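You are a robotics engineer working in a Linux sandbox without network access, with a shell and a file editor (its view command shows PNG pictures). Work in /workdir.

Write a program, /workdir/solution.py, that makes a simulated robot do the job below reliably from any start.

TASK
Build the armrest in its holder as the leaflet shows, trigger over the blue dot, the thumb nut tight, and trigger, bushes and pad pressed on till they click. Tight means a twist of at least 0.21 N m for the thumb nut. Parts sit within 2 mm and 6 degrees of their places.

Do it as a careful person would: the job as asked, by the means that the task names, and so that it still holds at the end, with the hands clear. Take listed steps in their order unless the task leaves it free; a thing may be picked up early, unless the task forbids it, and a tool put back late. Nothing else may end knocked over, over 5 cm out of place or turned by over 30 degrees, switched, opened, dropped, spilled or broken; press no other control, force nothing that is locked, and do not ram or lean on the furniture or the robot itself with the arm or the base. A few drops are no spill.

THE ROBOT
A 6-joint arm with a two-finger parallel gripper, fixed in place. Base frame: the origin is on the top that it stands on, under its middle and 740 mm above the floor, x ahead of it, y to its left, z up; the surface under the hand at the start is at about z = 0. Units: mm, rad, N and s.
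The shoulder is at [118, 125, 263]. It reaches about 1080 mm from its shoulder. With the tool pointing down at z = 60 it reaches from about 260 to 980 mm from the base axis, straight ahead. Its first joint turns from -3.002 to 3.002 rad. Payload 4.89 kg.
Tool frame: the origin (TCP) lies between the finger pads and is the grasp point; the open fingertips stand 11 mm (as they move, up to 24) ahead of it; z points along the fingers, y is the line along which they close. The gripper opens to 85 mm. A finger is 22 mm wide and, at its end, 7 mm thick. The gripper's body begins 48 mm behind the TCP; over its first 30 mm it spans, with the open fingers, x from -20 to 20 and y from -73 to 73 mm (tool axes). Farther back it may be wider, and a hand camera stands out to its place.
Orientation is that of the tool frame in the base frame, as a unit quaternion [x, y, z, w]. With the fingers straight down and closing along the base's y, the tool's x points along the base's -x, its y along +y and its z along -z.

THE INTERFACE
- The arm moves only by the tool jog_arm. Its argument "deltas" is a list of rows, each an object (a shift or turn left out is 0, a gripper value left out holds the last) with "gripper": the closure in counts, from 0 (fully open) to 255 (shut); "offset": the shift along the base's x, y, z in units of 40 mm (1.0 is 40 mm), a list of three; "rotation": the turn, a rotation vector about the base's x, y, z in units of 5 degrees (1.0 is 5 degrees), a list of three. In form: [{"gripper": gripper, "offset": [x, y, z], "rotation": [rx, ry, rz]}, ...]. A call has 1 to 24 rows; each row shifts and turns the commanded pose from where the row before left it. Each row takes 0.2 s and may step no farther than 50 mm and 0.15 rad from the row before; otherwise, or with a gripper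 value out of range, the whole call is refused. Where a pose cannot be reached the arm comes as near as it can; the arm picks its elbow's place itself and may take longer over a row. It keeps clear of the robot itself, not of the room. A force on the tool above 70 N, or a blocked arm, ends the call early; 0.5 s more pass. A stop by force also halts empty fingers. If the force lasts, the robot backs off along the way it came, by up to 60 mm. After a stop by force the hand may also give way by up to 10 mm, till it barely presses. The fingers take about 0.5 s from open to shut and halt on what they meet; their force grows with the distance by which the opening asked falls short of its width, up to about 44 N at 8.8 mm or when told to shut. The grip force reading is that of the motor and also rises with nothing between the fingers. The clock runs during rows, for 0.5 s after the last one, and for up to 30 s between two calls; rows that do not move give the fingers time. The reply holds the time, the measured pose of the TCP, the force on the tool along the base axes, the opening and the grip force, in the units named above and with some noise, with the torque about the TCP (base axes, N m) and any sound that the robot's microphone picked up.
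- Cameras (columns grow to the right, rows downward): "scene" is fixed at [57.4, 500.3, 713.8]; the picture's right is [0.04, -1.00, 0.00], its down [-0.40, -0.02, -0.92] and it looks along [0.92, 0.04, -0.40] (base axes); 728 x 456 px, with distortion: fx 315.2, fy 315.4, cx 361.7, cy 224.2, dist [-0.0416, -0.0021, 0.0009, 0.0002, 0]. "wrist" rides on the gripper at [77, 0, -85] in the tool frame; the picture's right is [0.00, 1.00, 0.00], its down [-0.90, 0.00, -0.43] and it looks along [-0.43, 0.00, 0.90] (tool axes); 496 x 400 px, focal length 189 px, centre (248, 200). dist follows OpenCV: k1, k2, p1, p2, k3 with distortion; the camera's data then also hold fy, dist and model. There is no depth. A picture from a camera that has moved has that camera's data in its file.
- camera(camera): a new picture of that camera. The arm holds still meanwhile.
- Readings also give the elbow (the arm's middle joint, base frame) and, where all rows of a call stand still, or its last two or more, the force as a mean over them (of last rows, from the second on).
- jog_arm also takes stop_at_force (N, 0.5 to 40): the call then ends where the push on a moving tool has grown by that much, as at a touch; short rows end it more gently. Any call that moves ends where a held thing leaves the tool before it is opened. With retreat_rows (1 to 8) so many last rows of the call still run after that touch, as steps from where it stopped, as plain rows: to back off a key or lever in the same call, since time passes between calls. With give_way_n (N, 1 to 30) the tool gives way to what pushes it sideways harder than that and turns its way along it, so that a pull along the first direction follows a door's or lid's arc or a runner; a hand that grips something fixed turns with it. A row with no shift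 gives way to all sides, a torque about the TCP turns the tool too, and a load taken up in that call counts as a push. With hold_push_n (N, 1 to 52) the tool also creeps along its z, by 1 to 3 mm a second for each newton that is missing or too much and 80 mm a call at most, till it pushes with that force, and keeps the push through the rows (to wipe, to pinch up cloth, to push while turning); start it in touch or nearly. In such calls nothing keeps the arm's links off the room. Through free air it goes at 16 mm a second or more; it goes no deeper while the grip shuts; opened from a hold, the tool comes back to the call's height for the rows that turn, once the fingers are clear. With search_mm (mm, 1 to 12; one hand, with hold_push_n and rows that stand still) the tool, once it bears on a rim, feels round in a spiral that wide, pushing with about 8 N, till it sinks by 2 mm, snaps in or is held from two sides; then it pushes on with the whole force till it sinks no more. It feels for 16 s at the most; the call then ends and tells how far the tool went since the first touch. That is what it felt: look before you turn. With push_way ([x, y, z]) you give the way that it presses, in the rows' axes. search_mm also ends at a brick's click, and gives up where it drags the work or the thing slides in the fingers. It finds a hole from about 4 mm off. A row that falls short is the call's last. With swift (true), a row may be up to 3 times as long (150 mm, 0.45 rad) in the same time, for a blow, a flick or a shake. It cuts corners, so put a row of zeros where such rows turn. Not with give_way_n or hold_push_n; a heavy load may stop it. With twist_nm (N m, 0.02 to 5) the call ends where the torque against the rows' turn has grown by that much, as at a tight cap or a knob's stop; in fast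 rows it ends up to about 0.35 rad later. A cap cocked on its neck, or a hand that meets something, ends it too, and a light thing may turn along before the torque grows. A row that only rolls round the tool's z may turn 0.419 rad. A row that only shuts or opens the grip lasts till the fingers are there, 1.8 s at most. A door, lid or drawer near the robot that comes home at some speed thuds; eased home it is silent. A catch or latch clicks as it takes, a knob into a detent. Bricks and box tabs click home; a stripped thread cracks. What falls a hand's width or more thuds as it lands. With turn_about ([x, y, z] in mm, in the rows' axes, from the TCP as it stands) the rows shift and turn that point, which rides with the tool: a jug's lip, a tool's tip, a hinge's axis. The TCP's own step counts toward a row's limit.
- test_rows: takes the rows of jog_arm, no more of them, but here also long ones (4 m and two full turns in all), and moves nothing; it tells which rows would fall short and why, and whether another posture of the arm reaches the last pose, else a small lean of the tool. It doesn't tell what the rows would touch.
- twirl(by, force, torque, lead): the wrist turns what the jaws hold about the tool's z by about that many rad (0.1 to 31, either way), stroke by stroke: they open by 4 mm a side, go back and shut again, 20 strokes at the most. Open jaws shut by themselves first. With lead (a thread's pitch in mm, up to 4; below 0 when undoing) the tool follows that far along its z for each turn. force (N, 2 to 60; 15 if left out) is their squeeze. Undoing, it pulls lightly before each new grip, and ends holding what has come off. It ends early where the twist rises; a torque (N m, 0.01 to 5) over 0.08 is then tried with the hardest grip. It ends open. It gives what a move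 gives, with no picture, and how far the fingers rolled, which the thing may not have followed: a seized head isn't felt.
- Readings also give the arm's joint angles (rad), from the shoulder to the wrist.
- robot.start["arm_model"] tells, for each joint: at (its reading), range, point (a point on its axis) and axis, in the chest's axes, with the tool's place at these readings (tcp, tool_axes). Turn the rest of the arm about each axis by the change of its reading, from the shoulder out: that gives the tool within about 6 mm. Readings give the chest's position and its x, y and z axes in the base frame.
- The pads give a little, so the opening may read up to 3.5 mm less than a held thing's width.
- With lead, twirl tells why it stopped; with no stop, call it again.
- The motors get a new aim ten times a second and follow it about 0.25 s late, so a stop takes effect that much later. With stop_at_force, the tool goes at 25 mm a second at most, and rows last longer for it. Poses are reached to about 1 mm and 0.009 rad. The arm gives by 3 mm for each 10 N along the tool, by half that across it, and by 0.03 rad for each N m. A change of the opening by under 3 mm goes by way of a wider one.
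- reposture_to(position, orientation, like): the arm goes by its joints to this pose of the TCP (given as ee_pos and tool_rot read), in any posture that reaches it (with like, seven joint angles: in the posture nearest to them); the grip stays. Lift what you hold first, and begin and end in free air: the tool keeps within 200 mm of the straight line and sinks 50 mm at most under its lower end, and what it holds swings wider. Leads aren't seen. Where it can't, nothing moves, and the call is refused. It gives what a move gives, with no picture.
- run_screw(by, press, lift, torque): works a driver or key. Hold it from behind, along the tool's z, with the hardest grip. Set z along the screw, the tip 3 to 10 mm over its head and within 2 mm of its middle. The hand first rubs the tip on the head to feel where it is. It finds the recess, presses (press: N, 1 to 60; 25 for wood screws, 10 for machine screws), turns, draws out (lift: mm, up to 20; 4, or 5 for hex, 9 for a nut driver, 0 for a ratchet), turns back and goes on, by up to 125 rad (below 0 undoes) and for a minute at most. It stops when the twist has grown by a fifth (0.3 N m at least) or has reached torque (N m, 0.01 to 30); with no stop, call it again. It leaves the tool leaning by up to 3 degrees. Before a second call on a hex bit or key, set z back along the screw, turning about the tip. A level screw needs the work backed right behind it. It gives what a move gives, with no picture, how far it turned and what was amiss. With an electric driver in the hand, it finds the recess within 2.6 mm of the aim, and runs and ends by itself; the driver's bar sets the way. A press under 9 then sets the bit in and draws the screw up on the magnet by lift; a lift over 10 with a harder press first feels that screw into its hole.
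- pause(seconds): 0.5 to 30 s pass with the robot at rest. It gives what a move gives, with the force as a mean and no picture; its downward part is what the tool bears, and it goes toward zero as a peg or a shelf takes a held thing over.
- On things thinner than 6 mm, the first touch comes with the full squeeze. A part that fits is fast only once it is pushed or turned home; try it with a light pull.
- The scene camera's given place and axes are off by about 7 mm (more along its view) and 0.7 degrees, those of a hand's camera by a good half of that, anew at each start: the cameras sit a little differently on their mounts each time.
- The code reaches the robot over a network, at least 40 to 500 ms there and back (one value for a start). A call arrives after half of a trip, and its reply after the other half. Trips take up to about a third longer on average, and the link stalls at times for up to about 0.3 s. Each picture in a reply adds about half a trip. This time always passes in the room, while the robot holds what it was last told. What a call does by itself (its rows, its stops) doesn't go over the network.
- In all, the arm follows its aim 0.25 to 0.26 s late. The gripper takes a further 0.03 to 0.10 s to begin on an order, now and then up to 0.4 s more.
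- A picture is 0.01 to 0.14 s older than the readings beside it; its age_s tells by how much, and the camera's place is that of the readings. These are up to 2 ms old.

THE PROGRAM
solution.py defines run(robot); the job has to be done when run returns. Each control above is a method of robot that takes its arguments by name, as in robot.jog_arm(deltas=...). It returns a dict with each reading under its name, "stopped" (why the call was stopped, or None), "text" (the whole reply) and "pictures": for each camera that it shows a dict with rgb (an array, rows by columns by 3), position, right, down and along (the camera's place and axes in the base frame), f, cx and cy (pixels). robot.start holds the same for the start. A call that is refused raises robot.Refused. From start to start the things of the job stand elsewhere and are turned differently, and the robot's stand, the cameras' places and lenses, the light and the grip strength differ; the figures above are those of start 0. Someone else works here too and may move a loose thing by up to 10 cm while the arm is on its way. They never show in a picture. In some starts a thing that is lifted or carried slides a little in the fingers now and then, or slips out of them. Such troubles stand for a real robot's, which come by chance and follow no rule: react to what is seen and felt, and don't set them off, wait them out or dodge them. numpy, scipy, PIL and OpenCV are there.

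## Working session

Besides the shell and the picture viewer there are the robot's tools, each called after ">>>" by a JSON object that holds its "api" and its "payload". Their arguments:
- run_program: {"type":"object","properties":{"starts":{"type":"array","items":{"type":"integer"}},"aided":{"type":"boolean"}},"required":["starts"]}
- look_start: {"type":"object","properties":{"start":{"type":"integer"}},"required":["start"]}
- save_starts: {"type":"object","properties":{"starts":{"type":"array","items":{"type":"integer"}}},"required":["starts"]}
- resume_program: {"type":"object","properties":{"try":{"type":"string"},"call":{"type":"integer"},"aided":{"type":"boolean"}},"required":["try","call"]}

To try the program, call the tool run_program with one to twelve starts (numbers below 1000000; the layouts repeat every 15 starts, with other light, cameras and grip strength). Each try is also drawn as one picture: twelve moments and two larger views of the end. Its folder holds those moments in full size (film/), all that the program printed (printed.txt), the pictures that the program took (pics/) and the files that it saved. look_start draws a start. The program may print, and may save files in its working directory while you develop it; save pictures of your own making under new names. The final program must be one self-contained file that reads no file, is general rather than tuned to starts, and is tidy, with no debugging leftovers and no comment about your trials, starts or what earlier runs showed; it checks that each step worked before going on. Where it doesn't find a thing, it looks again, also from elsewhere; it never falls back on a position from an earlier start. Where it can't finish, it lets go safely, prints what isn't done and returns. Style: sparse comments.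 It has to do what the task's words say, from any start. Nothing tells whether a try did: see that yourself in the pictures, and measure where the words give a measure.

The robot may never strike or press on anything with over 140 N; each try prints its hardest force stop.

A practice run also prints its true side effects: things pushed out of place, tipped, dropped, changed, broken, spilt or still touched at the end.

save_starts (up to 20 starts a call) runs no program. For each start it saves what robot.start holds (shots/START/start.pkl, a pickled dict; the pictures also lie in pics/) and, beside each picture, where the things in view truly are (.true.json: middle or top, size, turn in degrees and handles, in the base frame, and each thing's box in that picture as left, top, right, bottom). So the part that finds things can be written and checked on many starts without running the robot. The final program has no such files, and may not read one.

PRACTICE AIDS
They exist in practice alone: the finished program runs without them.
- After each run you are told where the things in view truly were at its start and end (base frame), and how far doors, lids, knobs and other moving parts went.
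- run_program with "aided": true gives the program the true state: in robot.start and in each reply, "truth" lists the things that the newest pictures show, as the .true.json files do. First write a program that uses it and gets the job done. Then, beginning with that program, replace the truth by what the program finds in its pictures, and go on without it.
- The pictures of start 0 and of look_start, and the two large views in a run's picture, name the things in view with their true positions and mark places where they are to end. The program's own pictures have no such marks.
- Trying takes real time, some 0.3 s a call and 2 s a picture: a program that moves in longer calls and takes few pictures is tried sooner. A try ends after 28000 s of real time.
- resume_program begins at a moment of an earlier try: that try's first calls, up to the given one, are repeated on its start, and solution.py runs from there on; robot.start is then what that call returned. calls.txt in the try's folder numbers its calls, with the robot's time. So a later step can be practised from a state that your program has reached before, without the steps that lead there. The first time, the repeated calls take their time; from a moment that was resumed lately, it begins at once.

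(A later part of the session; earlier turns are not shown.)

View /workdir/v/a.png

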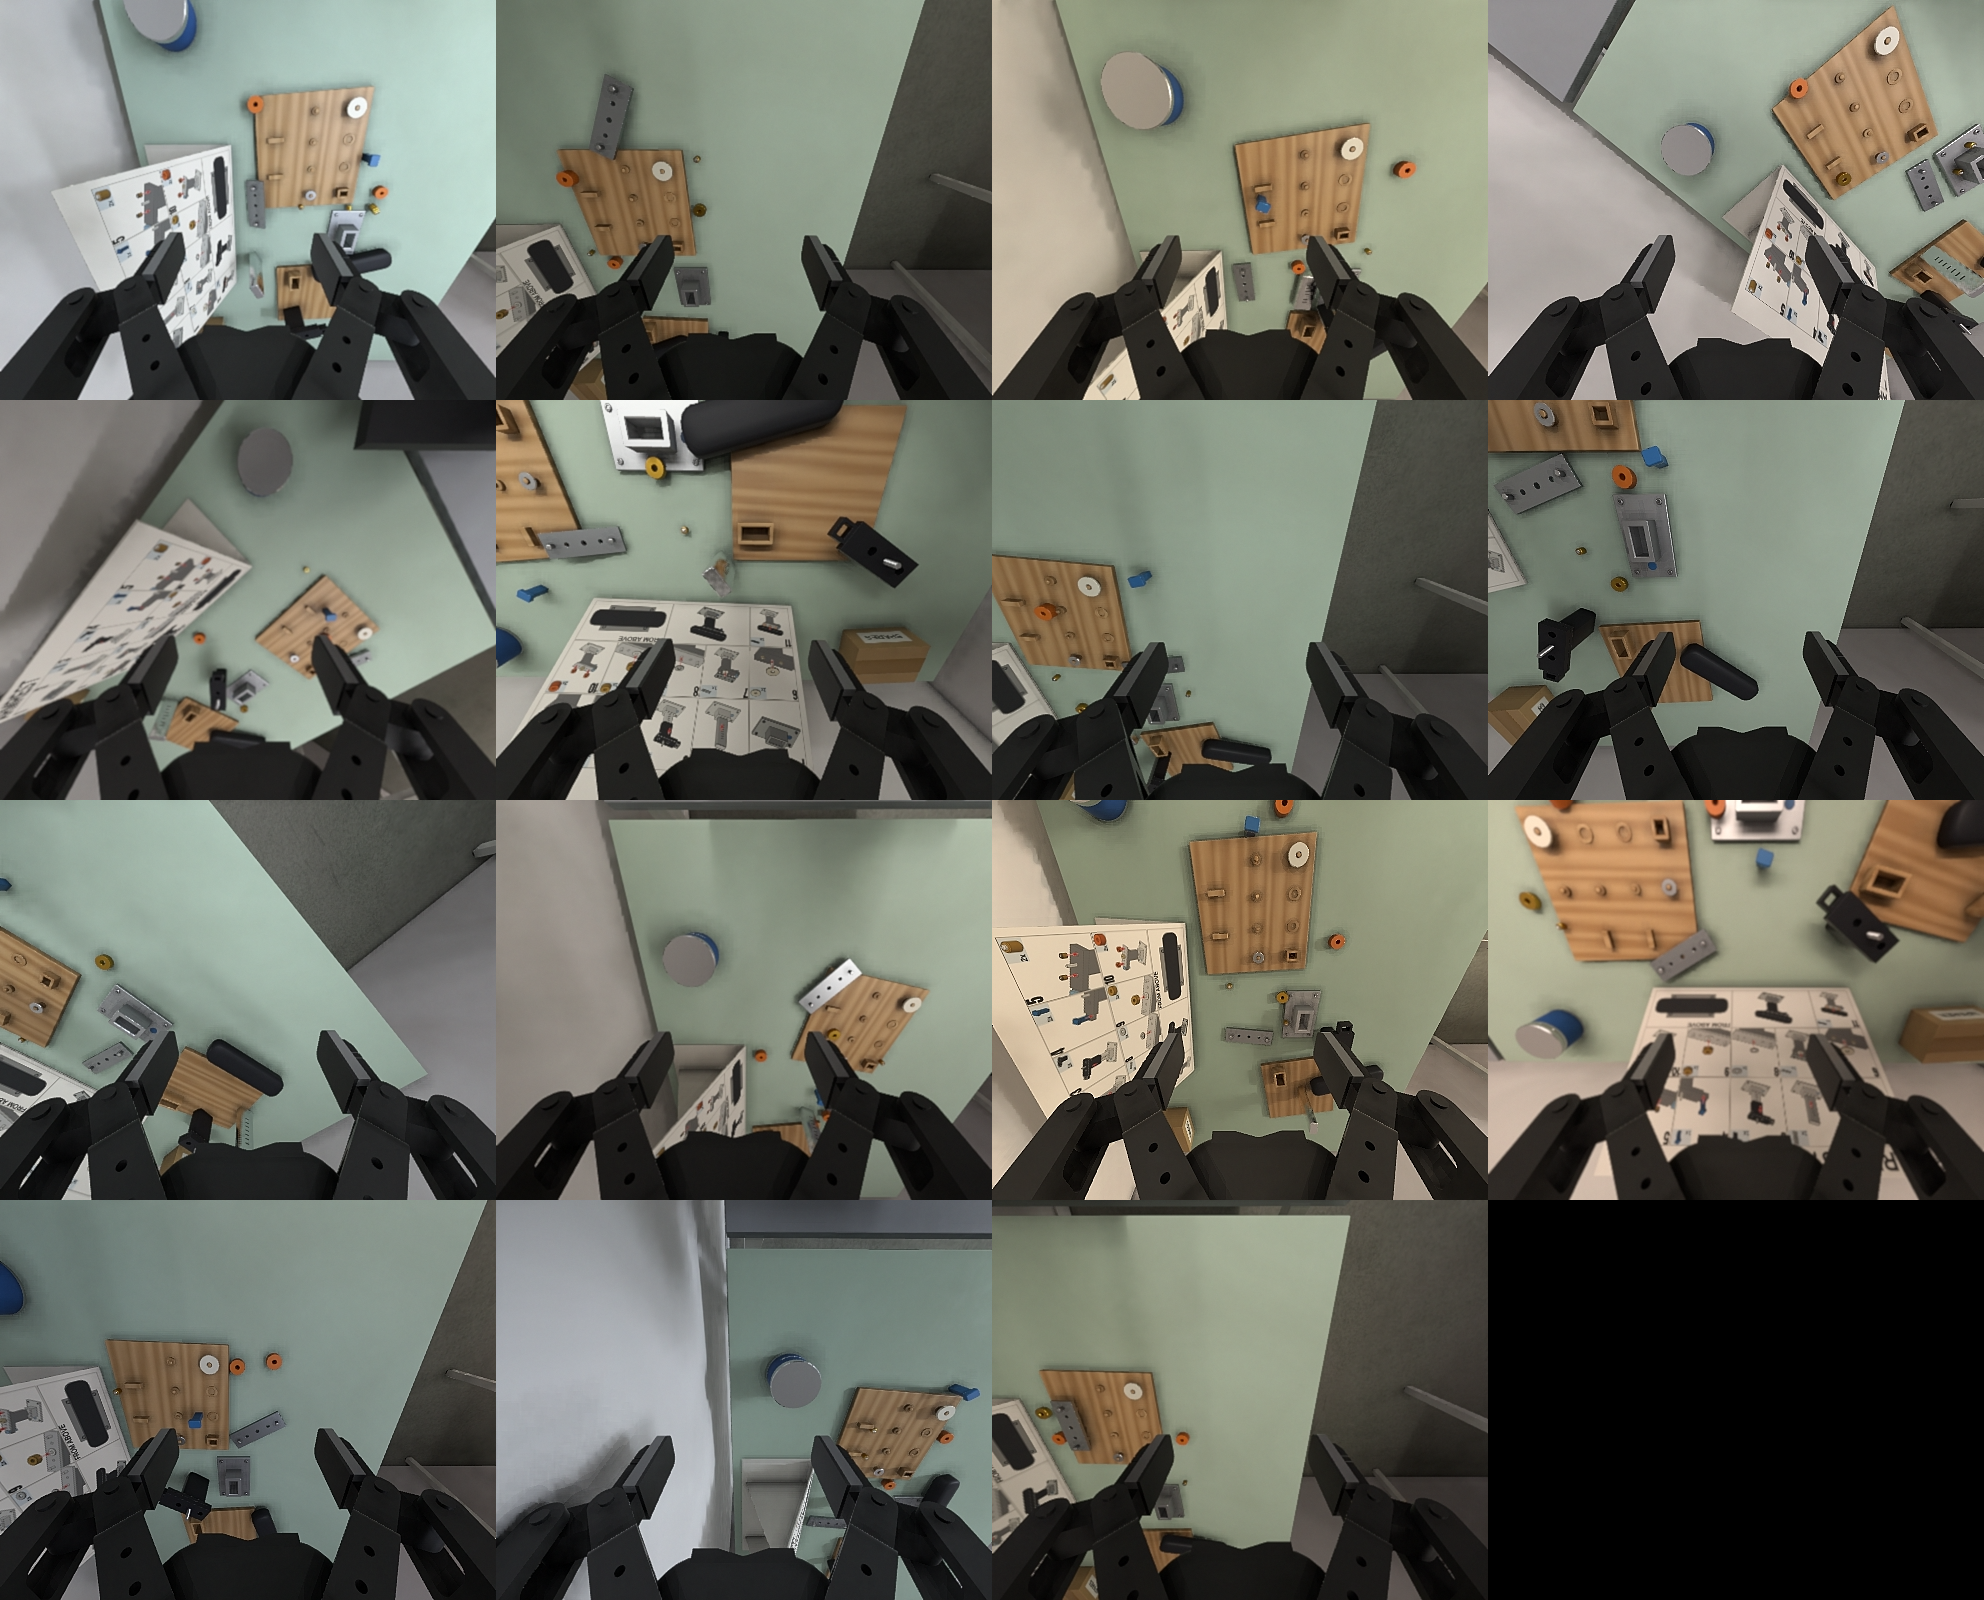

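View /workdir/v/b.png

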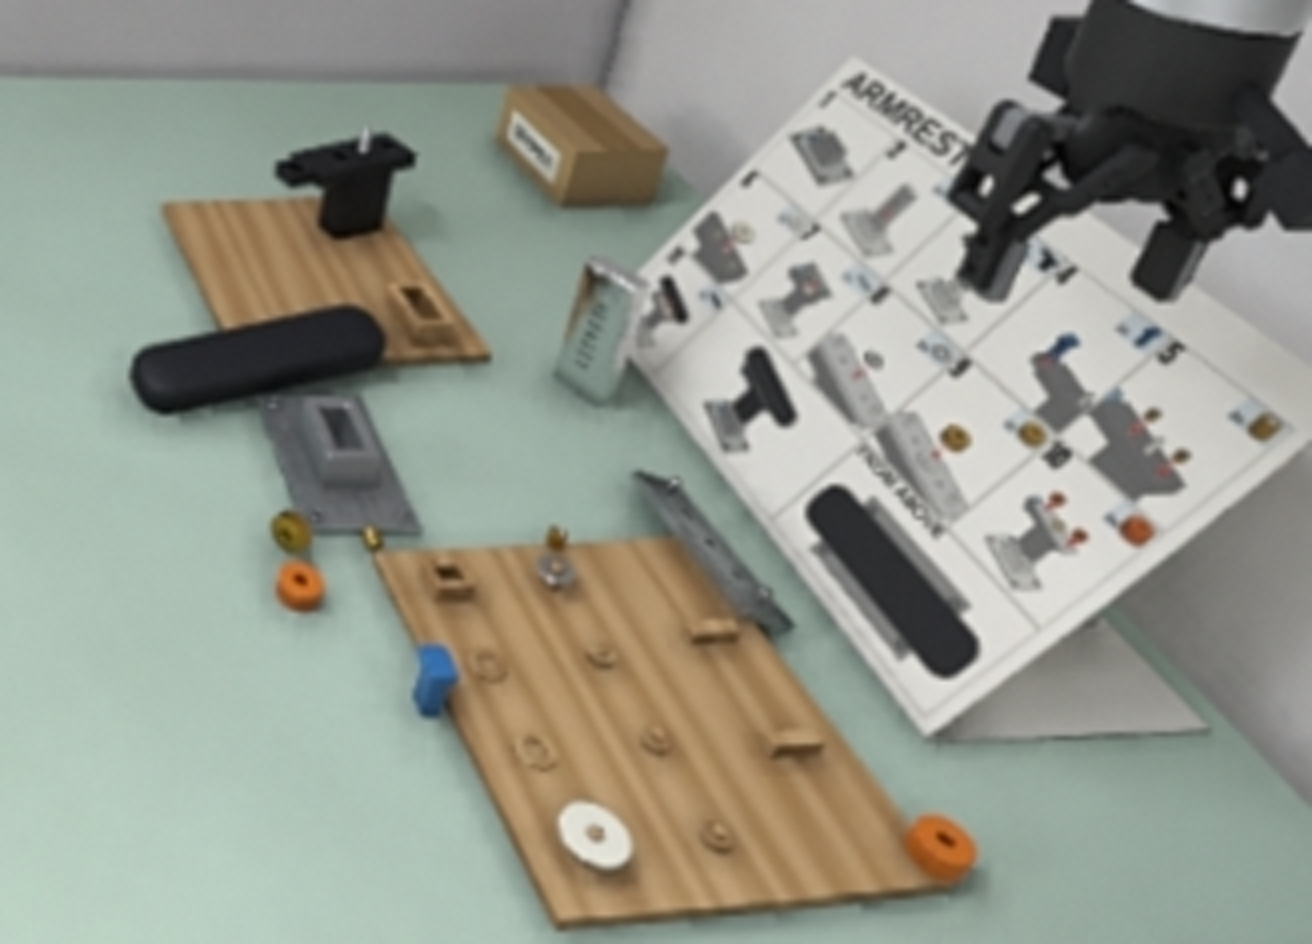

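```bash
cd /workdir; cat > dev/tr.py <<'E'
import json,sys
def things(i):
    out=[]
    for c in ['scene','wrist']:
        for t in json.load(open(f'shots/{i}/pics/000_{c}.true.json'))['things']:
            if not any(o['name']==t['name'] and o['centre']==t['centre'] for o in out): out.append(t)
    return out
if __name__=='__main__':
    import collections,math
    by=collections.defaultdict(list)
    for i in range(15):
        for t in things(i): by[t['name']].append((i,t))
    for n,l in by.items():
        print(n)
        for i,t in l: print('  ',i,[int(v) for v in t['centre']],'r',int(math.hypot(*t['centre'][:2])),[int(v) for v in t['size']],'yaw',t['yaw'],'tilt',t['tilt'],t['foot_top_z'],{k:v for k,v in t.items() if k not in ('name','centre','size','yaw','tilt','foot_top_z','box')} or '')
E
python3 dev/tr.py
```

```text
armrest column
   0 [901, -75, 60] r 904 [46, 21, 120] yaw 26.0 tilt 0 [0.0, 120.0] 
   1 [865, -39, 60] r 865 [46, 21, 120] yaw 6.0 tilt 0 [0.0, 120.0] 
   2 [810, 75, 11] r 813 [46, 21, 120] yaw 86.0 tilt 90 [0.0, 21.0] 
   3 [770, 138, 72] r 782 [46, 21, 120] yaw 152.0 tilt 0 [12.0, 132.0] 
   4 [821, -634, 60] r 1037 [46, 21, 120] yaw -104.0 tilt 0 [0.0, 120.0] 
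   5 [480, -241, 60] r 537 [46, 21, 120] yaw 35.0 tilt 0 [0.0, 120.0] 
   6 [967, 56, 11] r 968 [46, 21, 120] yaw 17.0 tilt 90 [0.0, 21.0] 
   7 [819, -277, 72] r 864 [46, 21, 120] yaw -148.0 tilt 0 [12.0, 132.0] 
   8 [842, 360, 72] r 915 [46, 21, 120] yaw 50.0 tilt 0 [12.0, 132.0] 
   9 [856, -43, 60] r 857 [46, 21, 120] yaw -119.0 tilt 0 [0.0, 120.0] 
   10 [1088, 96, 72] r 1092 [46, 21, 120] yaw 7.0 tilt 0 [12.0, 132.0] 
   11 [420, 49, 72] r 422 [46, 21, 120] yaw 140.0 tilt 0 [12.0, 132.0] 
   12 [1097, 166, 72] r 1109 [46, 21, 120] yaw 85.0 tilt 0 [12.0, 132.0] 
   13 [803, 78, 60] r 806 [46, 21, 120] yaw -130.0 tilt 0 [0.0, 120.0] 
   14 [1120, 115, 72] r 1125 [46, 21, 120] yaw 75.0 tilt 0 [12.0, 132.0] 
armrest sleeve
   0 [1112, 74, 68] r 1114 [137, 44, 112] yaw -68.0 tilt 0 [12.0, 124.0] 
   1 [1067, 175, 56] r 1081 [137, 44, 112] yaw 171.0 tilt 0 [0.0, 112.0] 
   2 [908, 149, 69] r 920 [137, 44, 112] yaw -158.0 tilt 5 [7.0, 130.0] 
   3 [930, 196, 68] r 950 [137, 44, 112] yaw 66.0 tilt 0 [12.0, 124.0] 
   4 [681, -458, 56] r 820 [137, 44, 112] yaw -2.0 tilt 0 [0.0, 112.0] 
   5 [441, -20, 68] r 441 [137, 44, 112] yaw 59.0 tilt 0 [12.0, 124.0] 
   6 [1065, 170, 68] r 1078 [137, 44, 112] yaw 148.0 tilt 0 [12.0, 124.0] 
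   7 [703, -420, 56] r 818 [137, 44, 112] yaw 156.0 tilt 0 [0.0, 112.0] 
   8 [880, 251, 68] r 915 [137, 44, 112] yaw -145.0 tilt 0 [12.0, 124.0] 
   9 [1052, -147, 68] r 1062 [137, 44, 112] yaw 137.0 tilt 0 [12.0, 124.0] 
   10 [856, 142, 56] r 867 [137, 44, 112] yaw 4.0 tilt 0 [0.0, 112.0] 
   11 [451, -192, 56] r 490 [137, 44, 112] yaw 54.0 tilt 0 [0.0, 112.0] 
   12 [810, 91, 56] r 815 [137, 44, 112] yaw 55.0 tilt 0 [0.0, 112.0] 
   13 [1121, 136, 68] r 1129 [137, 44, 112] yaw -78.0 tilt 0 [12.0, 124.0] 
   14 [1098, -95, 68] r 1102 [137, 44, 112] yaw 95.0 tilt 0 [12.0, 124.0] 
ball plunger
   0 [732, 157, 8] r 748 [12, 12, 15] yaw 80.0 tilt 76 [-3.0, 18.0] 
   0 [724, 32, 20] r 724 [12, 12, 15] yaw -9.0 tilt 0 [12.0, 27.0] 
   1 [691, -123, 8] r 701 [12, 12, 15] yaw -6.0 tilt 0 [0.0, 15.0] 
   1 [462, 156, 8] r 487 [12, 12, 15] yaw -121.0 tilt 0 [0.0, 15.0] 
   2 [718, 108, 8] r 726 [12, 12, 15] yaw 42.0 tilt 0 [0.0, 15.0] 
   2 [684, 202, 8] r 713 [12, 12, 15] yaw -35.0 tilt 0 [0.0, 15.0] 
   3 [547, 100, 16] r 556 [12, 12, 15] yaw 140.0 tilt 0 [8.0, 23.0] 
   3 [491, 96, 16] r 500 [12, 12, 15] yaw 115.0 tilt 0 [8.0, 23.0] 
   4 [361, -244, 8] r 435 [12, 12, 15] yaw 72.0 tilt 0 [0.0, 15.0] 
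   5 [395, -742, 20] r 840 [12, 12, 15] yaw 135.0 tilt 0 [12.0, 27.0] 
   5 [422, -311, 8] r 524 [12, 12, 15] yaw 88.0 tilt 0 [0.0, 15.0] 
   6 [714, -19, 8] r 714 [12, 12, 15] yaw 103.0 tilt 0 [0.0, 15.0] 
   6 [772, 290, 8] r 824 [12, 12, 15] yaw 159.0 tilt 0 [0.0, 15.0] 
   7 [217, -379, 20] r 436 [12, 12, 15] yaw -62.0 tilt 0 [12.0, 27.0] 
   7 [530, -364, 8] r 642 [12, 12, 15] yaw 13.0 tilt 0 [0.0, 15.0] 
   8 [364, -259, 8] r 446 [12, 12, 15] yaw 115.0 tilt 0 [0.0, 15.0] 
   8 [587, -155, 8] r 607 [12, 12, 15] yaw 115.0 tilt 0 [0.0, 15.0] 
   9 [643, 117, 20] r 653 [12, 12, 15] yaw -17.0 tilt 0 [12.0, 27.0] 
   10 [725, -125, 8] r 735 [12, 12, 15] yaw -13.0 tilt 0 [0.0, 15.0] 
   11 [220, -475, 8] r 523 [12, 12, 15] yaw 88.0 tilt 0 [0.0, 15.0] 
   11 [458, -687, 20] r 825 [12, 12, 15] yaw -52.0 tilt 0 [12.0, 27.0] 
   12 [555, -21, 20] r 555 [12, 12, 15] yaw -61.0 tilt 0 [12.0, 27.0] 
   12 [790, -1, 8] r 790 [12, 12, 15] yaw 172.0 tilt 0 [0.0, 15.0] 
   13 [547, 75, 20] r 552 [12, 12, 15] yaw 171.0 tilt 0 [12.0, 27.0] 
   13 [626, 79, 20] r 630 [12, 12, 15] yaw -110.0 tilt 0 [12.0, 27.0] 
   14 [730, 123, 8] r 740 [12, 12, 15] yaw 81.0 tilt 0 [0.0, 15.0] 
   14 [814, -22, 8] r 814 [12, 12, 15] yaw 4.0 tilt 0 [0.0, 15.0] 
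glide ring
   0 [504, 111, 26] r 516 [36, 34, 4] yaw -176.0 tilt 0 [24.0, 28.0] 
   1 [480, 95, 26] r 489 [36, 34, 4] yaw -180.0 tilt 0 [24.0, 28.0] 
   2 [448, 93, 26] r 457 [36, 34, 4] yaw -171.0 tilt 0 [24.0, 28.0] 
   3 [329, -139, 26] r 357 [36, 34, 4] yaw -140.0 tilt 0 [24.0, 28.0] 
   4 [528, -72, 26] r 532 [36, 34, 4] yaw 139.0 tilt 0 [24.0, 28.0] 
   5 [292, -727, 26] r 783 [36, 34, 4] yaw -85.0 tilt 0 [24.0, 28.0] 
   6 [473, 157, 26] r 498 [36, 34, 4] yaw 174.0 tilt 0 [24.0, 28.0] 
   7 [170, -260, 26] r 310 [36, 34, 4] yaw -180.0 tilt 0 [24.0, 28.0] 
   8 [323, -153, 26] r 357 [36, 34, 4] yaw -130.0 tilt 0 [24.0, 28.0] 
   9 [473, 124, 26] r 488 [36, 34, 4] yaw 167.0 tilt 0 [24.0, 28.0] 
   10 [468, 7, 26] r 468 [36, 34, 4] yaw -177.0 tilt 0 [24.0, 28.0] 
   11 [327, -663, 26] r 739 [36, 34, 4] yaw -89.0 tilt 0 [24.0, 28.0] 
   12 [497, 172, 26] r 525 [36, 34, 4] yaw 178.0 tilt 0 [24.0, 28.0] 
   13 [499, 214, 26] r 542 [36, 34, 4] yaw 175.0 tilt 0 [24.0, 28.0] 
   14 [446, 56, 26] r 449 [36, 34, 4] yaw 179.0 tilt 0 [24.0, 28.0] 
swivel plate
   0 [722, -80, 17] r 726 [130, 44, 18] yaw -176.0 tilt 24 [0.0, 34.0] 
   1 [394, 15, 16] r 394 [130, 44, 18] yaw 154.0 tilt 6 [0.0, 32.0] 
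   2 [790, -83, 9] r 794 [130, 44, 18] yaw -173.0 tilt 0 [0.0, 18.0] 
   3 [586, 56, 9] r 588 [130, 44, 18] yaw -141.0 tilt 0 [0.0, 18.0] 
   4 [648, -77, 15] r 652 [130, 44, 18] yaw -61.0 tilt 8 [0.0, 30.0] 
   5 [445, -492, 20] r 663 [130, 44, 18] yaw 95.0 tilt 10 [0.0, 40.0] 
   6 [677, 225, 16] r 713 [130, 44, 18] yaw -88.0 tilt 6 [0.0, 32.0] 
   7 [428, -398, 9] r 584 [130, 44, 18] yaw 108.0 tilt 0 [0.0, 18.0] 
   8 [650, 19, 9] r 650 [130, 44, 18] yaw -61.0 tilt 0 [0.0, 18.0] 
   9 [437, -58, 21] r 440 [130, 44, 18] yaw 137.0 tilt 0 [12.0, 30.0] 
   10 [877, -75, 9] r 880 [130, 44, 18] yaw -96.0 tilt 0 [0.0, 18.0] 
   11 [513, -475, 21] r 699 [130, 44, 18] yaw 120.0 tilt 0 [12.0, 30.0] 
   12 [660, 268, 9] r 712 [130, 44, 18] yaw -60.0 tilt 0 [0.0, 18.0] 
   13 [911, 49, 9] r 912 [130, 44, 18] yaw 83.0 tilt 0 [0.0, 18.0] 
   14 [532, -101, 33] r 541 [130, 44, 18] yaw 179.0 tilt 0 [24.0, 42.0] 
steel washer
   0 [689, 49, 25] r 690 [24, 23, 2] yaw -176.0 tilt 0 [24.0, 27.0] 
   1 [660, 20, 25] r 660 [24, 23, 2] yaw -180.0 tilt 0 [24.0, 27.0] 
   2 [637, 48, 25] r 638 [24, 23, 2] yaw -171.0 tilt 0 [24.0, 27.0] 
   3 [515, -81, 25] r 521 [24, 23, 2] yaw -140.0 tilt 0 [24.0, 27.0] 
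   4 [615, -247, 25] r 662 [24, 23, 2] yaw 139.0 tilt 0 [24.0, 27.0] 
   5 [351, -541, 25] r 644 [24, 23, 2] yaw -85.0 tilt 0 [24.0, 27.0] 
   6 [645, 65, 25] r 648 [24, 23, 2] yaw 174.0 tilt 0 [24.0, 27.0] 
   7 [350, -335, 25] r 484 [24, 23, 2] yaw -180.0 tilt 0 [24.0, 27.0] 
   8 [495, -63, 25] r 498 [24, 23, 2] yaw -130.0 tilt 0 [24.0, 27.0] 
   9 [632, 11, 25] r 632 [24, 23, 2] yaw 167.0 tilt 0 [24.0, 27.0] 
   10 [652, -58, 25] r 654 [24, 23, 2] yaw -177.0 tilt 0 [24.0, 27.0] 
   11 [398, -481, 25] r 624 [24, 23, 2] yaw -89.0 tilt 0 [24.0, 27.0] 
   12 [674, 91, 25] r 680 [24, 23, 2] yaw 178.0 tilt 0 [24.0, 27.0] 
   13 [672, 124, 25] r 683 [24, 23, 2] yaw 175.0 tilt 0 [24.0, 27.0] 
   14 [624, -24, 25] r 624 [24, 23, 2] yaw 179.0 tilt 0 [24.0, 27.0] 
height trigger
   0 [603, 164, 22] r 624 [18, 24, 43] yaw -91.0 tilt 0 [0.0, 43.0] 
   1 [720, 35, 8] r 720 [18, 24, 43] yaw 80.0 tilt 85 [-3.0, 19.0] 
   2 [545, -54, 34] r 547 [18, 24, 43] yaw -23.0 tilt 0 [12.0, 55.0] 
   3 [573, 260, 22] r 629 [18, 24, 43] yaw -82.0 tilt 0 [0.0, 43.0] 
   4 [464, -184, 34] r 499 [18, 24, 43] yaw -172.0 tilt 0 [12.0, 55.0] 
   5 [541, -622, 22] r 824 [18, 24, 43] yaw 144.0 tilt 0 [0.0, 43.0] 
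   6 [459, 250, 22] r 522 [18, 24, 43] yaw 10.0 tilt 0 [0.0, 43.0] 
   7 [398, -197, 22] r 444 [18, 24, 43] yaw 15.0 tilt 0 [0.0, 43.0] 
   8 [277, -33, 22] r 278 [18, 24, 43] yaw 30.0 tilt 0 [0.0, 43.0] 
   9 [769, -22, 22] r 769 [18, 24, 43] yaw 165.0 tilt 0 [0.0, 43.0] 
   10 [430, -78, 22] r 437 [18, 24, 43] yaw 170.0 tilt 0 [0.0, 43.0] 
   11 [362, -329, 22] r 489 [18, 24, 43] yaw -16.0 tilt 0 [0.0, 43.0] 
   12 [612, 138, 34] r 627 [18, 24, 43] yaw -180.0 tilt 0 [12.0, 55.0] 
   13 [450, 231, 22] r 505 [18, 24, 43] yaw 37.0 tilt 0 [0.0, 43.0] 
   14 [888, -77, 22] r 891 [18, 24, 43] yaw -151.0 tilt 0 [0.0, 43.0] 
thumb nut
   0 [731, 216, 13] r 762 [28, 27, 12] yaw -147.0 tilt 90 [-6.0, 32.0] 
   1 [573, 150, 6] r 592 [28, 27, 12] yaw -124.0 tilt 0 [0.0, 12.0] 
   2 [754, 153, 14] r 769 [28, 27, 12] yaw 81.0 tilt 0 [8.0, 20.0] 
   3 [563, -145, 18] r 581 [28, 27, 12] yaw 145.0 tilt 0 [12.0, 24.0] 
   4 [856, -390, 6] r 940 [28, 27, 12] yaw 85.0 tilt 0 [0.0, 12.0] 
   5 [331, -343, 14] r 476 [28, 27, 12] yaw 43.0 tilt 0 [8.0, 20.0] 
   6 [828, 2, 6] r 828 [28, 27, 12] yaw 13.0 tilt 0 [0.0, 12.0] 
   7 [594, -312, 6] r 670 [28, 27, 12] yaw 109.0 tilt 0 [0.0, 12.0] 
   8 [406, 92, 6] r 416 [28, 27, 12] yaw -102.0 tilt 0 [0.0, 12.0] 
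   9 [556, -24, 18] r 556 [28, 27, 12] yaw 69.0 tilt 0 [12.0, 24.0] 
   10 [754, 7, 11] r 754 [28, 27, 12] yaw -96.0 tilt 21 [0.0, 22.0] 
   11 [417, -737, 6] r 846 [28, 27, 12] yaw -152.0 tilt 0 [0.0, 12.0] 
   13 [910, 212, 12] r 934 [28, 27, 12] yaw -33.0 tilt 30 [-3.0, 27.0] 
   14 [508, -175, 6] r 537 [28, 27, 12] yaw 162.0 tilt 0 [0.0, 12.0] 
pad bush
   0 [498, -84, 20] r 505 [30, 30, 16] yaw -13.0 tilt 0 [12.0, 28.0] 
   0 [687, 221, 8] r 721 [30, 30, 16] yaw 150.0 tilt 0 [0.0, 16.0] 
   1 [497, -91, 20] r 505 [30, 30, 16] yaw -38.0 tilt 0 [12.0, 28.0] 
   1 [720, -72, 8] r 723 [30, 30, 16] yaw 115.0 tilt 0 [0.0, 16.0] 
   2 [488, 211, 8] r 531 [30, 30, 16] yaw -2.0 tilt 0 [0.0, 16.0] 
   2 [730, 45, 8] r 731 [30, 30, 16] yaw -127.0 tilt 0 [0.0, 16.0] 
   3 [394, -269, 20] r 477 [30, 30, 16] yaw 29.0 tilt 0 [12.0, 28.0] 
   3 [213, -125, 8] r 246 [30, 30, 16] yaw 49.0 tilt 0 [0.0, 16.0] 
   4 [557, -511, 8] r 755 [30, 30, 16] yaw 120.0 tilt 0 [0.0, 16.0] 
   4 [548, -171, 20] r 574 [30, 30, 16] yaw 129.0 tilt 0 [12.0, 28.0] 
   5 [473, -723, 20] r 863 [30, 30, 16] yaw 173.0 tilt 0 [12.0, 28.0] 
   5 [202, -500, 8] r 539 [30, 30, 16] yaw 123.0 tilt 0 [0.0, 16.0] 
   6 [807, 133, 8] r 817 [30, 30, 16] yaw -29.0 tilt 0 [0.0, 16.0] 
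   6 [527, 54, 20] r 529 [30, 30, 16] yaw -119.0 tilt 0 [12.0, 28.0] 
   7 [418, -256, 8] r 490 [30, 30, 16] yaw 164.0 tilt 0 [0.0, 16.0] 
   7 [314, -227, 20] r 387 [30, 30, 16] yaw 57.0 tilt 0 [12.0, 28.0] 
   8 [363, -121, 23] r 382 [30, 30, 16] yaw -119.0 tilt 10 [11.0, 34.0] 
   8 [411, -283, 16] r 499 [30, 30, 16] yaw -7.0 tilt 39 [-4.0, 35.0] 
   9 [862, 18, 16] r 862 [30, 30, 16] yaw -151.0 tilt 0 [8.0, 24.0] 
   9 [630, -193, 8] r 658 [30, 30, 16] yaw -133.0 tilt 0 [0.0, 16.0] 
   10 [394, -23, 8] r 394 [30, 30, 16] yaw 165.0 tilt 0 [0.0, 16.0] 
   10 [621, 115, 8] r 631 [30, 30, 16] yaw -154.0 tilt 0 [0.0, 16.0] 
   11 [283, -626, 15] r 686 [30, 30, 16] yaw -16.0 tilt 38 [-2.0, 33.0] 
   11 [294, -401, 16] r 497 [30, 30, 16] yaw -53.0 tilt 0 [8.0, 24.0] 
   12 [494, 296, 8] r 575 [30, 30, 16] yaw -73.0 tilt 0 [0.0, 16.0] 
   12 [505, 224, 8] r 552 [30, 30, 16] yaw 172.0 tilt 0 [0.0, 16.0] 
   13 [734, 180, 8] r 755 [30, 30, 16] yaw -121.0 tilt 0 [0.0, 16.0] 
   13 [576, 263, 8] r 633 [30, 30, 16] yaw -104.0 tilt 0 [0.0, 16.0] 
   14 [578, 137, 8] r 594 [30, 30, 16] yaw -136.0 tilt 0 [0.0, 16.0] 
   14 [577, -161, 8] r 599 [30, 30, 16] yaw 18.0 tilt 0 [0.0, 16.0] 
soft arm pad
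   0 [909, 195, 24] r 929 [220, 56, 29] yaw -75.0 tilt 10 [-1.0, 49.0] 
   1 [1080, -23, 27] r 1080 [220, 56, 29] yaw -61.0 tilt 0 [12.0, 41.0] 
   2 [1077, 294, 23] r 1116 [220, 56, 29] yaw -41.0 tilt 6 [-1.0, 47.0] 
   3 [709, 329, 23] r 781 [220, 56, 29] yaw 170.0 tilt 5 [-1.0, 46.0] 
   4 [1012, -412, 23] r 1092 [220, 56, 29] yaw 69.0 tilt 4 [0.0, 46.0] 
   5 [270, -184, 27] r 326 [220, 56, 29] yaw 103.0 tilt 0 [12.0, 41.0] 
   6 [1012, 414, 23] r 1093 [220, 56, 29] yaw 66.0 tilt 5 [-1.0, 47.0] 
   7 [818, -118, 23] r 826 [220, 56, 29] yaw 46.0 tilt 6 [-1.0, 47.0] 
   8 [672, 366, 21] r 765 [220, 56, 29] yaw 51.0 tilt 11 [0.0, 43.0] 
   9 [1035, 149, 15] r 1045 [220, 56, 29] yaw -166.0 tilt 0 [0.0, 29.0] 
   10 [1031, 225, 24] r 1055 [220, 56, 29] yaw 101.0 tilt 5 [0.0, 48.0] 
   11 [312, 42, 27] r 314 [220, 56, 29] yaw -86.0 tilt 0 [12.0, 41.0] 
   12 [1038, 311, 21] r 1083 [220, 56, 29] yaw -163.0 tilt 8 [0.0, 43.0] 
   13 [811, 331, 19] r 875 [220, 56, 29] yaw -178.0 tilt 9 [0.0, 37.0] 
   14 [1005, 125, 26] r 1012 [220, 56, 29] yaw -114.0 tilt 6 [-1.0, 52.0] 
leaflet
   0 [788, -231, 133] r 821 [420, 193, 265] yaw -180.0 tilt 0 [0.0, 265.0] 
   3 [751, -197, 133] r 776 [420, 193, 265] yaw -135.0 tilt 0 [0.0, 265.0] 
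   4 [430, -588, 133] r 728 [420, 193, 265] yaw 133.0 tilt 0 [0.0, 265.0] 
   5 [662, -314, 133] r 732 [420, 193, 265] yaw -92.0 tilt 0 [0.0, 265.0] 
   10 [785, -325, 133] r 849 [420, 193, 265] yaw 177.0 tilt 0 [0.0, 265.0] 
   11 [679, -340, 133] r 759 [420, 193, 265] yaw -90.0 tilt 0 [0.0, 265.0] 
small parts board
   0 [600, 38, 15] r 601 [250, 230, 29] yaw -176.0 tilt 0 [0.0, 29.0] 
   1 [570, 15, 15] r 570 [250, 230, 29] yaw -180.0 tilt 0 [0.0, 29.0] 
   2 [549, 28, 15] r 549 [250, 230, 29] yaw -171.0 tilt 0 [0.0, 29.0] 
   3 [449, -143, 15] r 471 [250, 230, 29] yaw -140.0 tilt 0 [0.0, 29.0] 
   6 [555, 69, 15] r 559 [250, 230, 29] yaw 174.0 tilt 0 [0.0, 29.0] 
   9 [543, 26, 15] r 543 [250, 230, 29] yaw 167.0 tilt 0 [0.0, 29.0] 
   10 [563, -68, 15] r 567 [250, 230, 29] yaw -177.0 tilt 0 [0.0, 29.0] 
   11 [405, -571, 15] r 700 [250, 230, 29] yaw -89.0 tilt 0 [0.0, 29.0] 
   12 [584, 89, 15] r 590 [250, 230, 29] yaw 178.0 tilt 0 [0.0, 29.0] 
grease tin
   0 [370, -230, 36] r 435 [89, 89, 72] yaw 180.0 tilt 0 [0.0, 72.0] 
   2 [370, -230, 36] r 435 [89, 89, 72] yaw 180.0 tilt 0 [0.0, 72.0] 
   3 [495, -467, 36] r 680 [89, 89, 72] yaw -135.0 tilt 0 [0.0, 72.0] 
   4 [170, -353, 36] r 391 [89, 89, 72] yaw 135.0 tilt 0 [0.0, 72.0] 
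   9 [370, -330, 36] r 495 [89, 89, 72] yaw 180.0 tilt 0 [0.0, 72.0] 
   13 [420, -130, 36] r 439 [89, 89, 72] yaw 180.0 tilt 0 [0.0, 72.0] 
sleeve board
   5 [363, -100, 19] r 376 [250, 220, 37] yaw -90.0 tilt 0 [0.0, 37.0] 
   7 [809, -265, 19] r 851 [250, 220, 37] yaw -177.0 tilt 0 [0.0, 37.0] 
spares carton
   5 [680, 100, 35] r 687 [140, 100, 70] yaw -86.0 tilt 0 [0.0, 70.0] 
```

```bash
cd /workdir; cat > dev/base0.py <<'E'
import numpy as np, time, os, pickle
from scipy.spatial.transform import Rotation as Rot
CAM_P=np.array([77.,0,-85]); CAM_R=np.array([[0,1,0],[-0.9027,0,-0.4305],[-0.4305,0,0.9027]]).T
def unit(v):
    v=np.array(v,float); return v/np.linalg.norm(v)
class Arm:
    def __init__(s,robot):
        s.r=robot; s.take(robot.start); s.g=0; s.shots=[]
    def take(s,o):
        s.o=o; s.p=np.array(o['ee_pos'],float); s.R=Rot.from_quat(o['tool_rot']).as_matrix(); return o
    def rows(s,p0,R0,p1,R1,step=45,ang=0.14,g=None):
        d=np.array(p1)-p0; w=Rot.from_matrix(R1@R0.T).as_rotvec()
        n=int(max(1,np.ceil(np.linalg.norm(d)/step),np.ceil(np.linalg.norm(w)/ang)))
        return [dict(gripper=s.g if g is None else g,offset=list(d/n/40),rotation=list(np.degrees(w/n)/5)) for _ in range(n)]
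    def go(s,p,R=None,step=45,ang=0.14,**k):
        R=s.R if R is None else R
        rows=s.rows(s.p,s.R,p,R,step,ang)
        for i in range(0,len(rows),24):
            o=s.take(s.r.jog_arm(deltas=rows[i:i+24],**k))
            if o['stopped']: print('stopped',o['stopped']); break
        return o
    def grip(s,g,n=1):
        s.g=g; return s.take(s.r.jog_arm(deltas=[dict(gripper=g)]*n))
    def pic(s,cam='wrist'):
        o=s.r.camera(camera=cam); s.take(o); d=dict(o['pictures'][cam]); d['p']=s.p; d['R']=s.R; d['width']=o['width']; d['truth']=o.get('truth'); s.shots.append(d); return d
    def save(s,n='shots.pkl'): pickle.dump(s.shots,open(n,'wb'))
def campose(pos,along,down):
    z=unit(along); y=unit(np.array(down)-z*(z@down)); x=np.cross(y,z)
    R=np.array([x,y,z]).T@CAM_R.T
    return np.array(pos)-R@CAM_P,R
E
cat > dev/e1.py <<'E'
def run(robot):
    print(os.getcwd(),os.path.exists('/workdir/dev'),os.cpu_count())
    a=Arm(robot)
    n=unit([0,265,193]); up=unit([0,-193,265]); c=np.array([788,-231,133.])
    t=time.time()
    o=a.go([587,50,340]); print(o['text']); print(o.keys(), o['pictures'].keys())
    first=True
    for u,v,d in [(0,0,280),(-110,60,160),(0,60,160),(110,60,160),(110,-10,160),(0,-10,160),(-110,-10,160)]:
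        p,R=campose(c+np.array([u,0,0])+up*(v-30)+n*d,-n,up)
        print(p,R.round(2))
        if first:
            print(robot.test_rows(deltas=a.rows(a.p,a.R,p,R,300,1))['text']); first=False
        o=a.go(p,R); print(o['text']); a.pic()
    a.save(); print(time.time()-t)
E
cat dev/base0.py dev/e1.py > solution.py
```

```text
(no output)
```

>>> {"api": "run_program", "payload": {"starts": [0], "aided": true}}

```text
start 0: the program crashed; ended at 5 s after 4 calls; force stops 0; side effects: none; picture: runs/003_start0/film.png
truly, at the start (base frame, mm): armrest column middle [901.0, -75.0, 60.0], turned 26.0 degrees; armrest sleeve middle [1112.0, 74.0, 68.0], turned -68.0 degrees; ball plunger middle [732.0, 157.0, 8.0], turned 80.0 degrees; ball plunger middle [724.0, 32.0, 20.0], turned -9.0 degrees; glide ring middle [504.0, 111.0, 26.0], turned -176.0 degrees; swivel plate middle [722.0, -80.0, 17.0], turned -176.0 degrees; steel washer middle [689.0, 49.0, 25.0], turned -176.0 degrees; height trigger middle [603.0, 164.0, 22.0], turned -91.0 degrees; thumb nut middle [731.0, 216.0, 13.0], turned -147.0 degrees; pad bush middle [498.0, -84.0, 20.0], turned -13.0 degrees; pad bush middle [687.0, 221.0, 8.0], turned 150.0 degrees; soft arm pad middle [909.0, 195.0, 24.0], turned -75.0 degrees; leaflet middle [788.0, -231.0, 133.0], turned -180.0 degrees; small parts board middle [600.0, 38.0, 15.0], turned -176.0 degrees; grease tin middle [370.0, -230.0, 36.0], turned 180.0 degrees
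truly, at the end (base frame, mm): armrest column middle [901.0, -75.0, 60.0], turned 26.0 degrees; armrest sleeve middle [1112.0, 74.0, 68.0], turned -68.0 degrees; ball plunger middle [732.0, 157.0, 8.0], turned 80.0 degrees; ball plunger middle [724.0, 32.0, 20.0], turned -9.0 degrees; glide ring middle [504.0, 111.0, 26.0], turned -176.0 degrees; swivel plate middle [722.0, -80.0, 17.0], turned -176.0 degrees; steel washer middle [689.0, 49.0, 25.0], turned -176.0 degrees; height trigger middle [603.0, 164.0, 22.0], turned -91.0 degrees; thumb nut middle [731.0, 216.0, 13.0], turned -147.0 degrees; pad bush middle [498.0, -84.0, 20.0], turned -13.0 degrees; pad bush middle [687.0, 221.0, 8.0], turned 150.0 degrees; soft arm pad middle [909.0, 195.0, 24.0], turned -75.0 degrees; leaflet middle [788.0, -231.0, 133.0], turned -180.0 degrees; small parts board middle [600.0, 38.0, 15.0], turned -176.0 degrees; sleeve board middle [1048.0, 109.0, 19.0], turned -175.0 degrees
/workdir/runs/003_start0 True 2
clock: 1.4
ee_pos: [586.8, 48.7, 338.8]
tool_rot: [0.0, 1.0, -0.002, 0.0]
ft_force: [-0.6, 0.9, -0.3]
torque: [0.03, -0.01, 0.01]
width: 85.3
grasp_force: 0.0
joint angles: [-0.162, 0.082, 0.0, 1.763, 1.845, 1.574, -0.162]
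elbow: [93.3, -0.9, 688.6]
joints allow a turn about the tool's z of: [3.142, -2.793]
chest position: [0.1, 0.1, 263.1]
chest axes: [[1.0, 0.0, 0.0], [0.0, 1.0, 0.0], [0.0, 0.0, 1.0]]
dict_keys(['stopped', 'text', 'clock', 'ee_pos', 'tool_rot', 'ft_force', 'torque', 'width', 'grasp_force', 'joint angles', 'elbow', "joints allow a turn about the tool's z of", 'chest position', 'chest axes', 'truth', 'pictures']) dict_keys([])
[788.         -95.19989334 235.51012376] [[ 0.    1.    0.  ]
 [ 0.88  0.   -0.48]
 [-0.48  0.   -0.88]]
every row is in reach
clock: 4.5
ee_pos: [788.1, -94.3, 235.6]
tool_rot: [0.685, 0.686, -0.172, 0.175]
ft_force: [-1.1, 0.4, 0.0]
torque: [-0.02, -0.01, 0.02]
width: 85.3
grasp_force: 0.2
joint angles: [-0.157, 0.653, 0.0, 1.342, 2.084, 2.059, 1.391]
elbow: [317.5, -35.1, 597.8]
joints allow a turn about the tool's z of: [1.571, -4.363]
chest position: [0.1, 0.1, 263.1]
chest axes: [[1.0, -0.0001, 0.0], [0.0001, 1.0, 0.0], [0.0, 0.0, 1.0]]
Traceback (most recent call last):
  File "solution.py", line 43, in run
    o=a.go(p,R); print(o['text']); a.pic()
                                   ~~~~~^^
  File "solution.py", line 25, in pic
    o=s.r.camera(camera=cam); s.take(o); d=dict(o['pictures'][cam]); d['p']=s.p; d['R']=s.R; d['width']=o['width']; d['truth']=o.get('truth'); s.shots.append(d); return d
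                              ~~~~~~^^^
  File "solution.py", line 10, in take
    s.o=o; s.p=np.array(o['ee_pos'],float); s.R=Rot.from_quat(o['tool_rot']).as_matrix(); return o
                        ~^^^^^^^^^^
KeyError: 'ee_pos'
```

```bash
cd /workdir; sed -i "s/o=s.r.camera(camera=cam); s.take(o); d=/o=s.r.camera(camera=cam); s.lastcam=o; d=/; s/d\['width'\]=o\['width'\]/d['width']=s.o['width']/" dev/base0.py; sed -i "s/o=a.go(p,R); print(o\['text'\]); a.pic()/o=a.go(p,R); print(a.p,a.o['ft_force']); a.pic(); print(a.lastcam['text'])/" dev/e1.py; cat dev/base0.py dev/e1.py > solution.py; ls runs/003_start0 runs/003_start0/*; cat runs/003_start0/calls.txt
```

```text
runs/003_start0/calls.txt
runs/003_start0/film.png
runs/003_start0/printed.txt
runs/003_start0/solution.py

runs/003_start0:
calls.txt
film
film.png
pics
printed.txt
solution.py

runs/003_start0/film:
00_0s.png
01_0s.png
02_0s.png
03_0s.png
04_0s.png
05_0s.png
06_5s.png
07_5s.png
08_5s.png
09_5s.png
10_5s.png
11_5s.png

runs/003_start0/pics:
000_scene.json
000_scene.png
000_wrist.json
000_wrist.png
004_wrist.json
004_wrist.png
1 1.4 s jog_arm
2 1.5 s test_rows
3 4.5 s jog_arm
4 4.6 s camera
```

>>> {"api": "run_program", "payload": {"starts": [0], "aided": true}}

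```text
start 0: the program ran to its end; ended at 15 s after 16 calls; force stops 0; side effects: none; picture: runs/004_start0/film.png
truly, at the start (base frame, mm): armrest column middle [901.0, -75.0, 60.0], turned 26.0 degrees; armrest sleeve middle [1112.0, 74.0, 68.0], turned -68.0 degrees; ball plunger middle [732.0, 157.0, 8.0], turned 80.0 degrees; ball plunger middle [724.0, 32.0, 20.0], turned -9.0 degrees; glide ring middle [504.0, 111.0, 26.0], turned -176.0 degrees; swivel plate middle [722.0, -80.0, 17.0], turned -176.0 degrees; steel washer middle [689.0, 49.0, 25.0], turned -176.0 degrees; height trigger middle [603.0, 164.0, 22.0], turned -91.0 degrees; thumb nut middle [731.0, 216.0, 13.0], turned -147.0 degrees; pad bush middle [498.0, -84.0, 20.0], turned -13.0 degrees; pad bush middle [687.0, 221.0, 8.0], turned 150.0 degrees; soft arm pad middle [909.0, 195.0, 24.0], turned -75.0 degrees; leaflet middle [788.0, -231.0, 133.0], turned -180.0 degrees; small parts board middle [600.0, 38.0, 15.0], turned -176.0 degrees; grease tin middle [370.0, -230.0, 36.0], turned 180.0 degrees
truly, at the end (base frame, mm): armrest column middle [901.0, -75.0, 60.0], turned 26.0 degrees; armrest sleeve middle [1112.0, 74.0, 68.0], turned -68.0 degrees; ball plunger middle [732.0, 157.0, 8.0], turned 80.0 degrees; ball plunger middle [724.0, 32.0, 20.0], turned -9.0 degrees; glide ring middle [504.0, 111.0, 26.0], turned -176.0 degrees; swivel plate middle [722.0, -80.0, 17.0], turned -176.0 degrees; steel washer middle [689.0, 49.0, 25.0], turned -176.0 degrees; height trigger middle [603.0, 164.0, 22.0], turned -91.0 degrees; thumb nut middle [731.0, 216.0, 13.0], turned -147.0 degrees; pad bush middle [498.0, -84.0, 20.0], turned -13.0 degrees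; pad bush middle [687.0, 221.0, 8.0], turned 150.0 degrees; soft arm pad middle [909.0, 195.0, 24.0], turned -75.0 degrees; leaflet middle [788.0, -231.0, 133.0], turned -180.0 degrees; small parts board middle [600.0, 38.0, 15.0], turned -176.0 degrees; grease tin middle [370.0, -230.0, 36.0], turned 180.0 degrees
/workdir/runs/004_start0 True 2
clock: 1.4
ee_pos: [586.4, 48.5, 338.8]
tool_rot: [0.0, 1.0, -0.002, 0.0]
ft_force: [-0.6, 0.9, -0.4]
torque: [0.02, -0.01, 0.01]
width: 85.3
grasp_force: 0.0
joint angles: [-0.162, 0.08, 0.0, 1.763, 1.845, 1.574, -0.162]
elbow: [93.3, -0.9, 688.6]
joints allow a turn about the tool's z of: [3.142, -2.793]
chest position: [0.1, 0.1, 263.1]
chest axes: [[1.0, 0.0001, 0.0], [-0.0001, 1.0, 0.0], [0.0, 0.0, 1.0]]
dict_keys(['stopped', 'text', 'clock', 'ee_pos', 'tool_rot', 'ft_force', 'torque', 'width', 'grasp_force', 'joint angles', 'elbow', "joints allow a turn about the tool's z of", 'chest position', 'chest axes', 'truth', 'pictures']) dict_keys([])
[788.         -95.19989334 235.51012376] [[ 0.    1.    0.  ]
 [ 0.88  0.   -0.48]
 [-0.48  0.   -0.88]]
every row is in reach
[787.9 -94.  235.4] [-0.8, 0.0, 0.2]
taken
[ 678.         -227.52365588  213.36465313] [[ 0.    1.    0.  ]
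 [ 0.88  0.   -0.48]
 [-0.48  0.   -0.88]]
[ 678.9 -226.5  216. ] [0.3, 0.4, 0.3]
taken
[ 788.         -227.52365588  213.36465313] [[ 0.    1.    0.  ]
 [ 0.88  0.   -0.48]
 [-0.48  0.   -0.88]]
[ 785.7 -227.4  213.6] [0.1, -0.1, -0.2]
taken
[ 898.         -227.52365588  213.36465313] [[ 0.    1.    0.  ]
 [ 0.88  0.   -0.48]
 [-0.48  0.   -0.88]]
[ 898.9 -229.   212.4] [0.7, 0.4, 0.6]
taken
[ 898.         -186.31355832  156.78084043] [[ 0.    1.    0.  ]
 [ 0.88  0.   -0.48]
 [-0.48  0.   -0.88]]
[ 896.1 -185.6  157. ] [0.0, -0.7, 0.0]
taken
[ 788.         -186.31355832  156.78084043] [[ 0.    1.    0.  ]
 [ 0.88  0.   -0.48]
 [-0.48  0.   -0.88]]
[ 789.1 -185.9  156.6] [0.0, 0.5, 0.0]
taken
[ 678.         -186.31355832  156.78084043] [[ 0.    1.    0.  ]
 [ 0.88  0.   -0.48]
 [-0.48  0.   -0.88]]
[ 680.3 -187.   157.3] [-0.3, 0.0, 0.8]
taken
13.586810111999512
```

```bash
cd /workdir; cat > dev/vz.py <<'E'
import numpy as np,cv2,pickle
from scipy.spatial.transform import Rotation as Rot
def proj(c,P):
    q=(np.asarray(P)-np.array(c['position']))@np.array([c['right'],c['down'],c['along']]).T
    return np.stack([c['cx']+c['f']*q[...,0]/q[...,2],c['cy']+c['f']*q[...,1]/q[...,2]],-1)
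def ortho(c,o,u,v,w,h,s):
    X,Y=np.meshgrid((np.arange(int(w*s))/s-w/2),(np.arange(int(h*s))/s-h/2))
    P=np.array(o)+X[...,None]*np.array(u)+Y[...,None]*np.array(v)
    m=proj(c,P).astype(np.float32)
    return cv2.remap(c['rgb'],m[...,0],m[...,1],cv2.INTER_CUBIC)
def save(n,im): cv2.imwrite('/workdir/v/'+n+'.png',np.ascontiguousarray(im[...,::-1]))
def tile(ims,n):
    h=max(i.shape[0] for i in ims); w=max(i.shape[1] for i in ims)
    ims=[np.pad(i,((0,h-i.shape[0]),(0,w-i.shape[1]),(0,0))) for i in ims]
    while len(ims)%n: ims.append(ims[0]*0)
    return np.vstack([np.hstack(ims[i:i+n]) for i in range(0,len(ims),n)])
def up(im,s): return cv2.resize(im,None,fx=s,fy=s,interpolation=cv2.INTER_CUBIC)
E
python3 -c "
import sys; sys.path.insert(0,'dev')
from vz import *
S=pickle.load(open('runs/004_start0/shots.pkl','rb'))
save('a',tile([s['rgb'][::-1,::-1] for s in S],3))
upv=np.array([0,-193,265])/328.
save('b',ortho(S[0],[788,-231,133],[-1,0,0],-upv,440,340,3.5))
"
```

```text
(no output)
```

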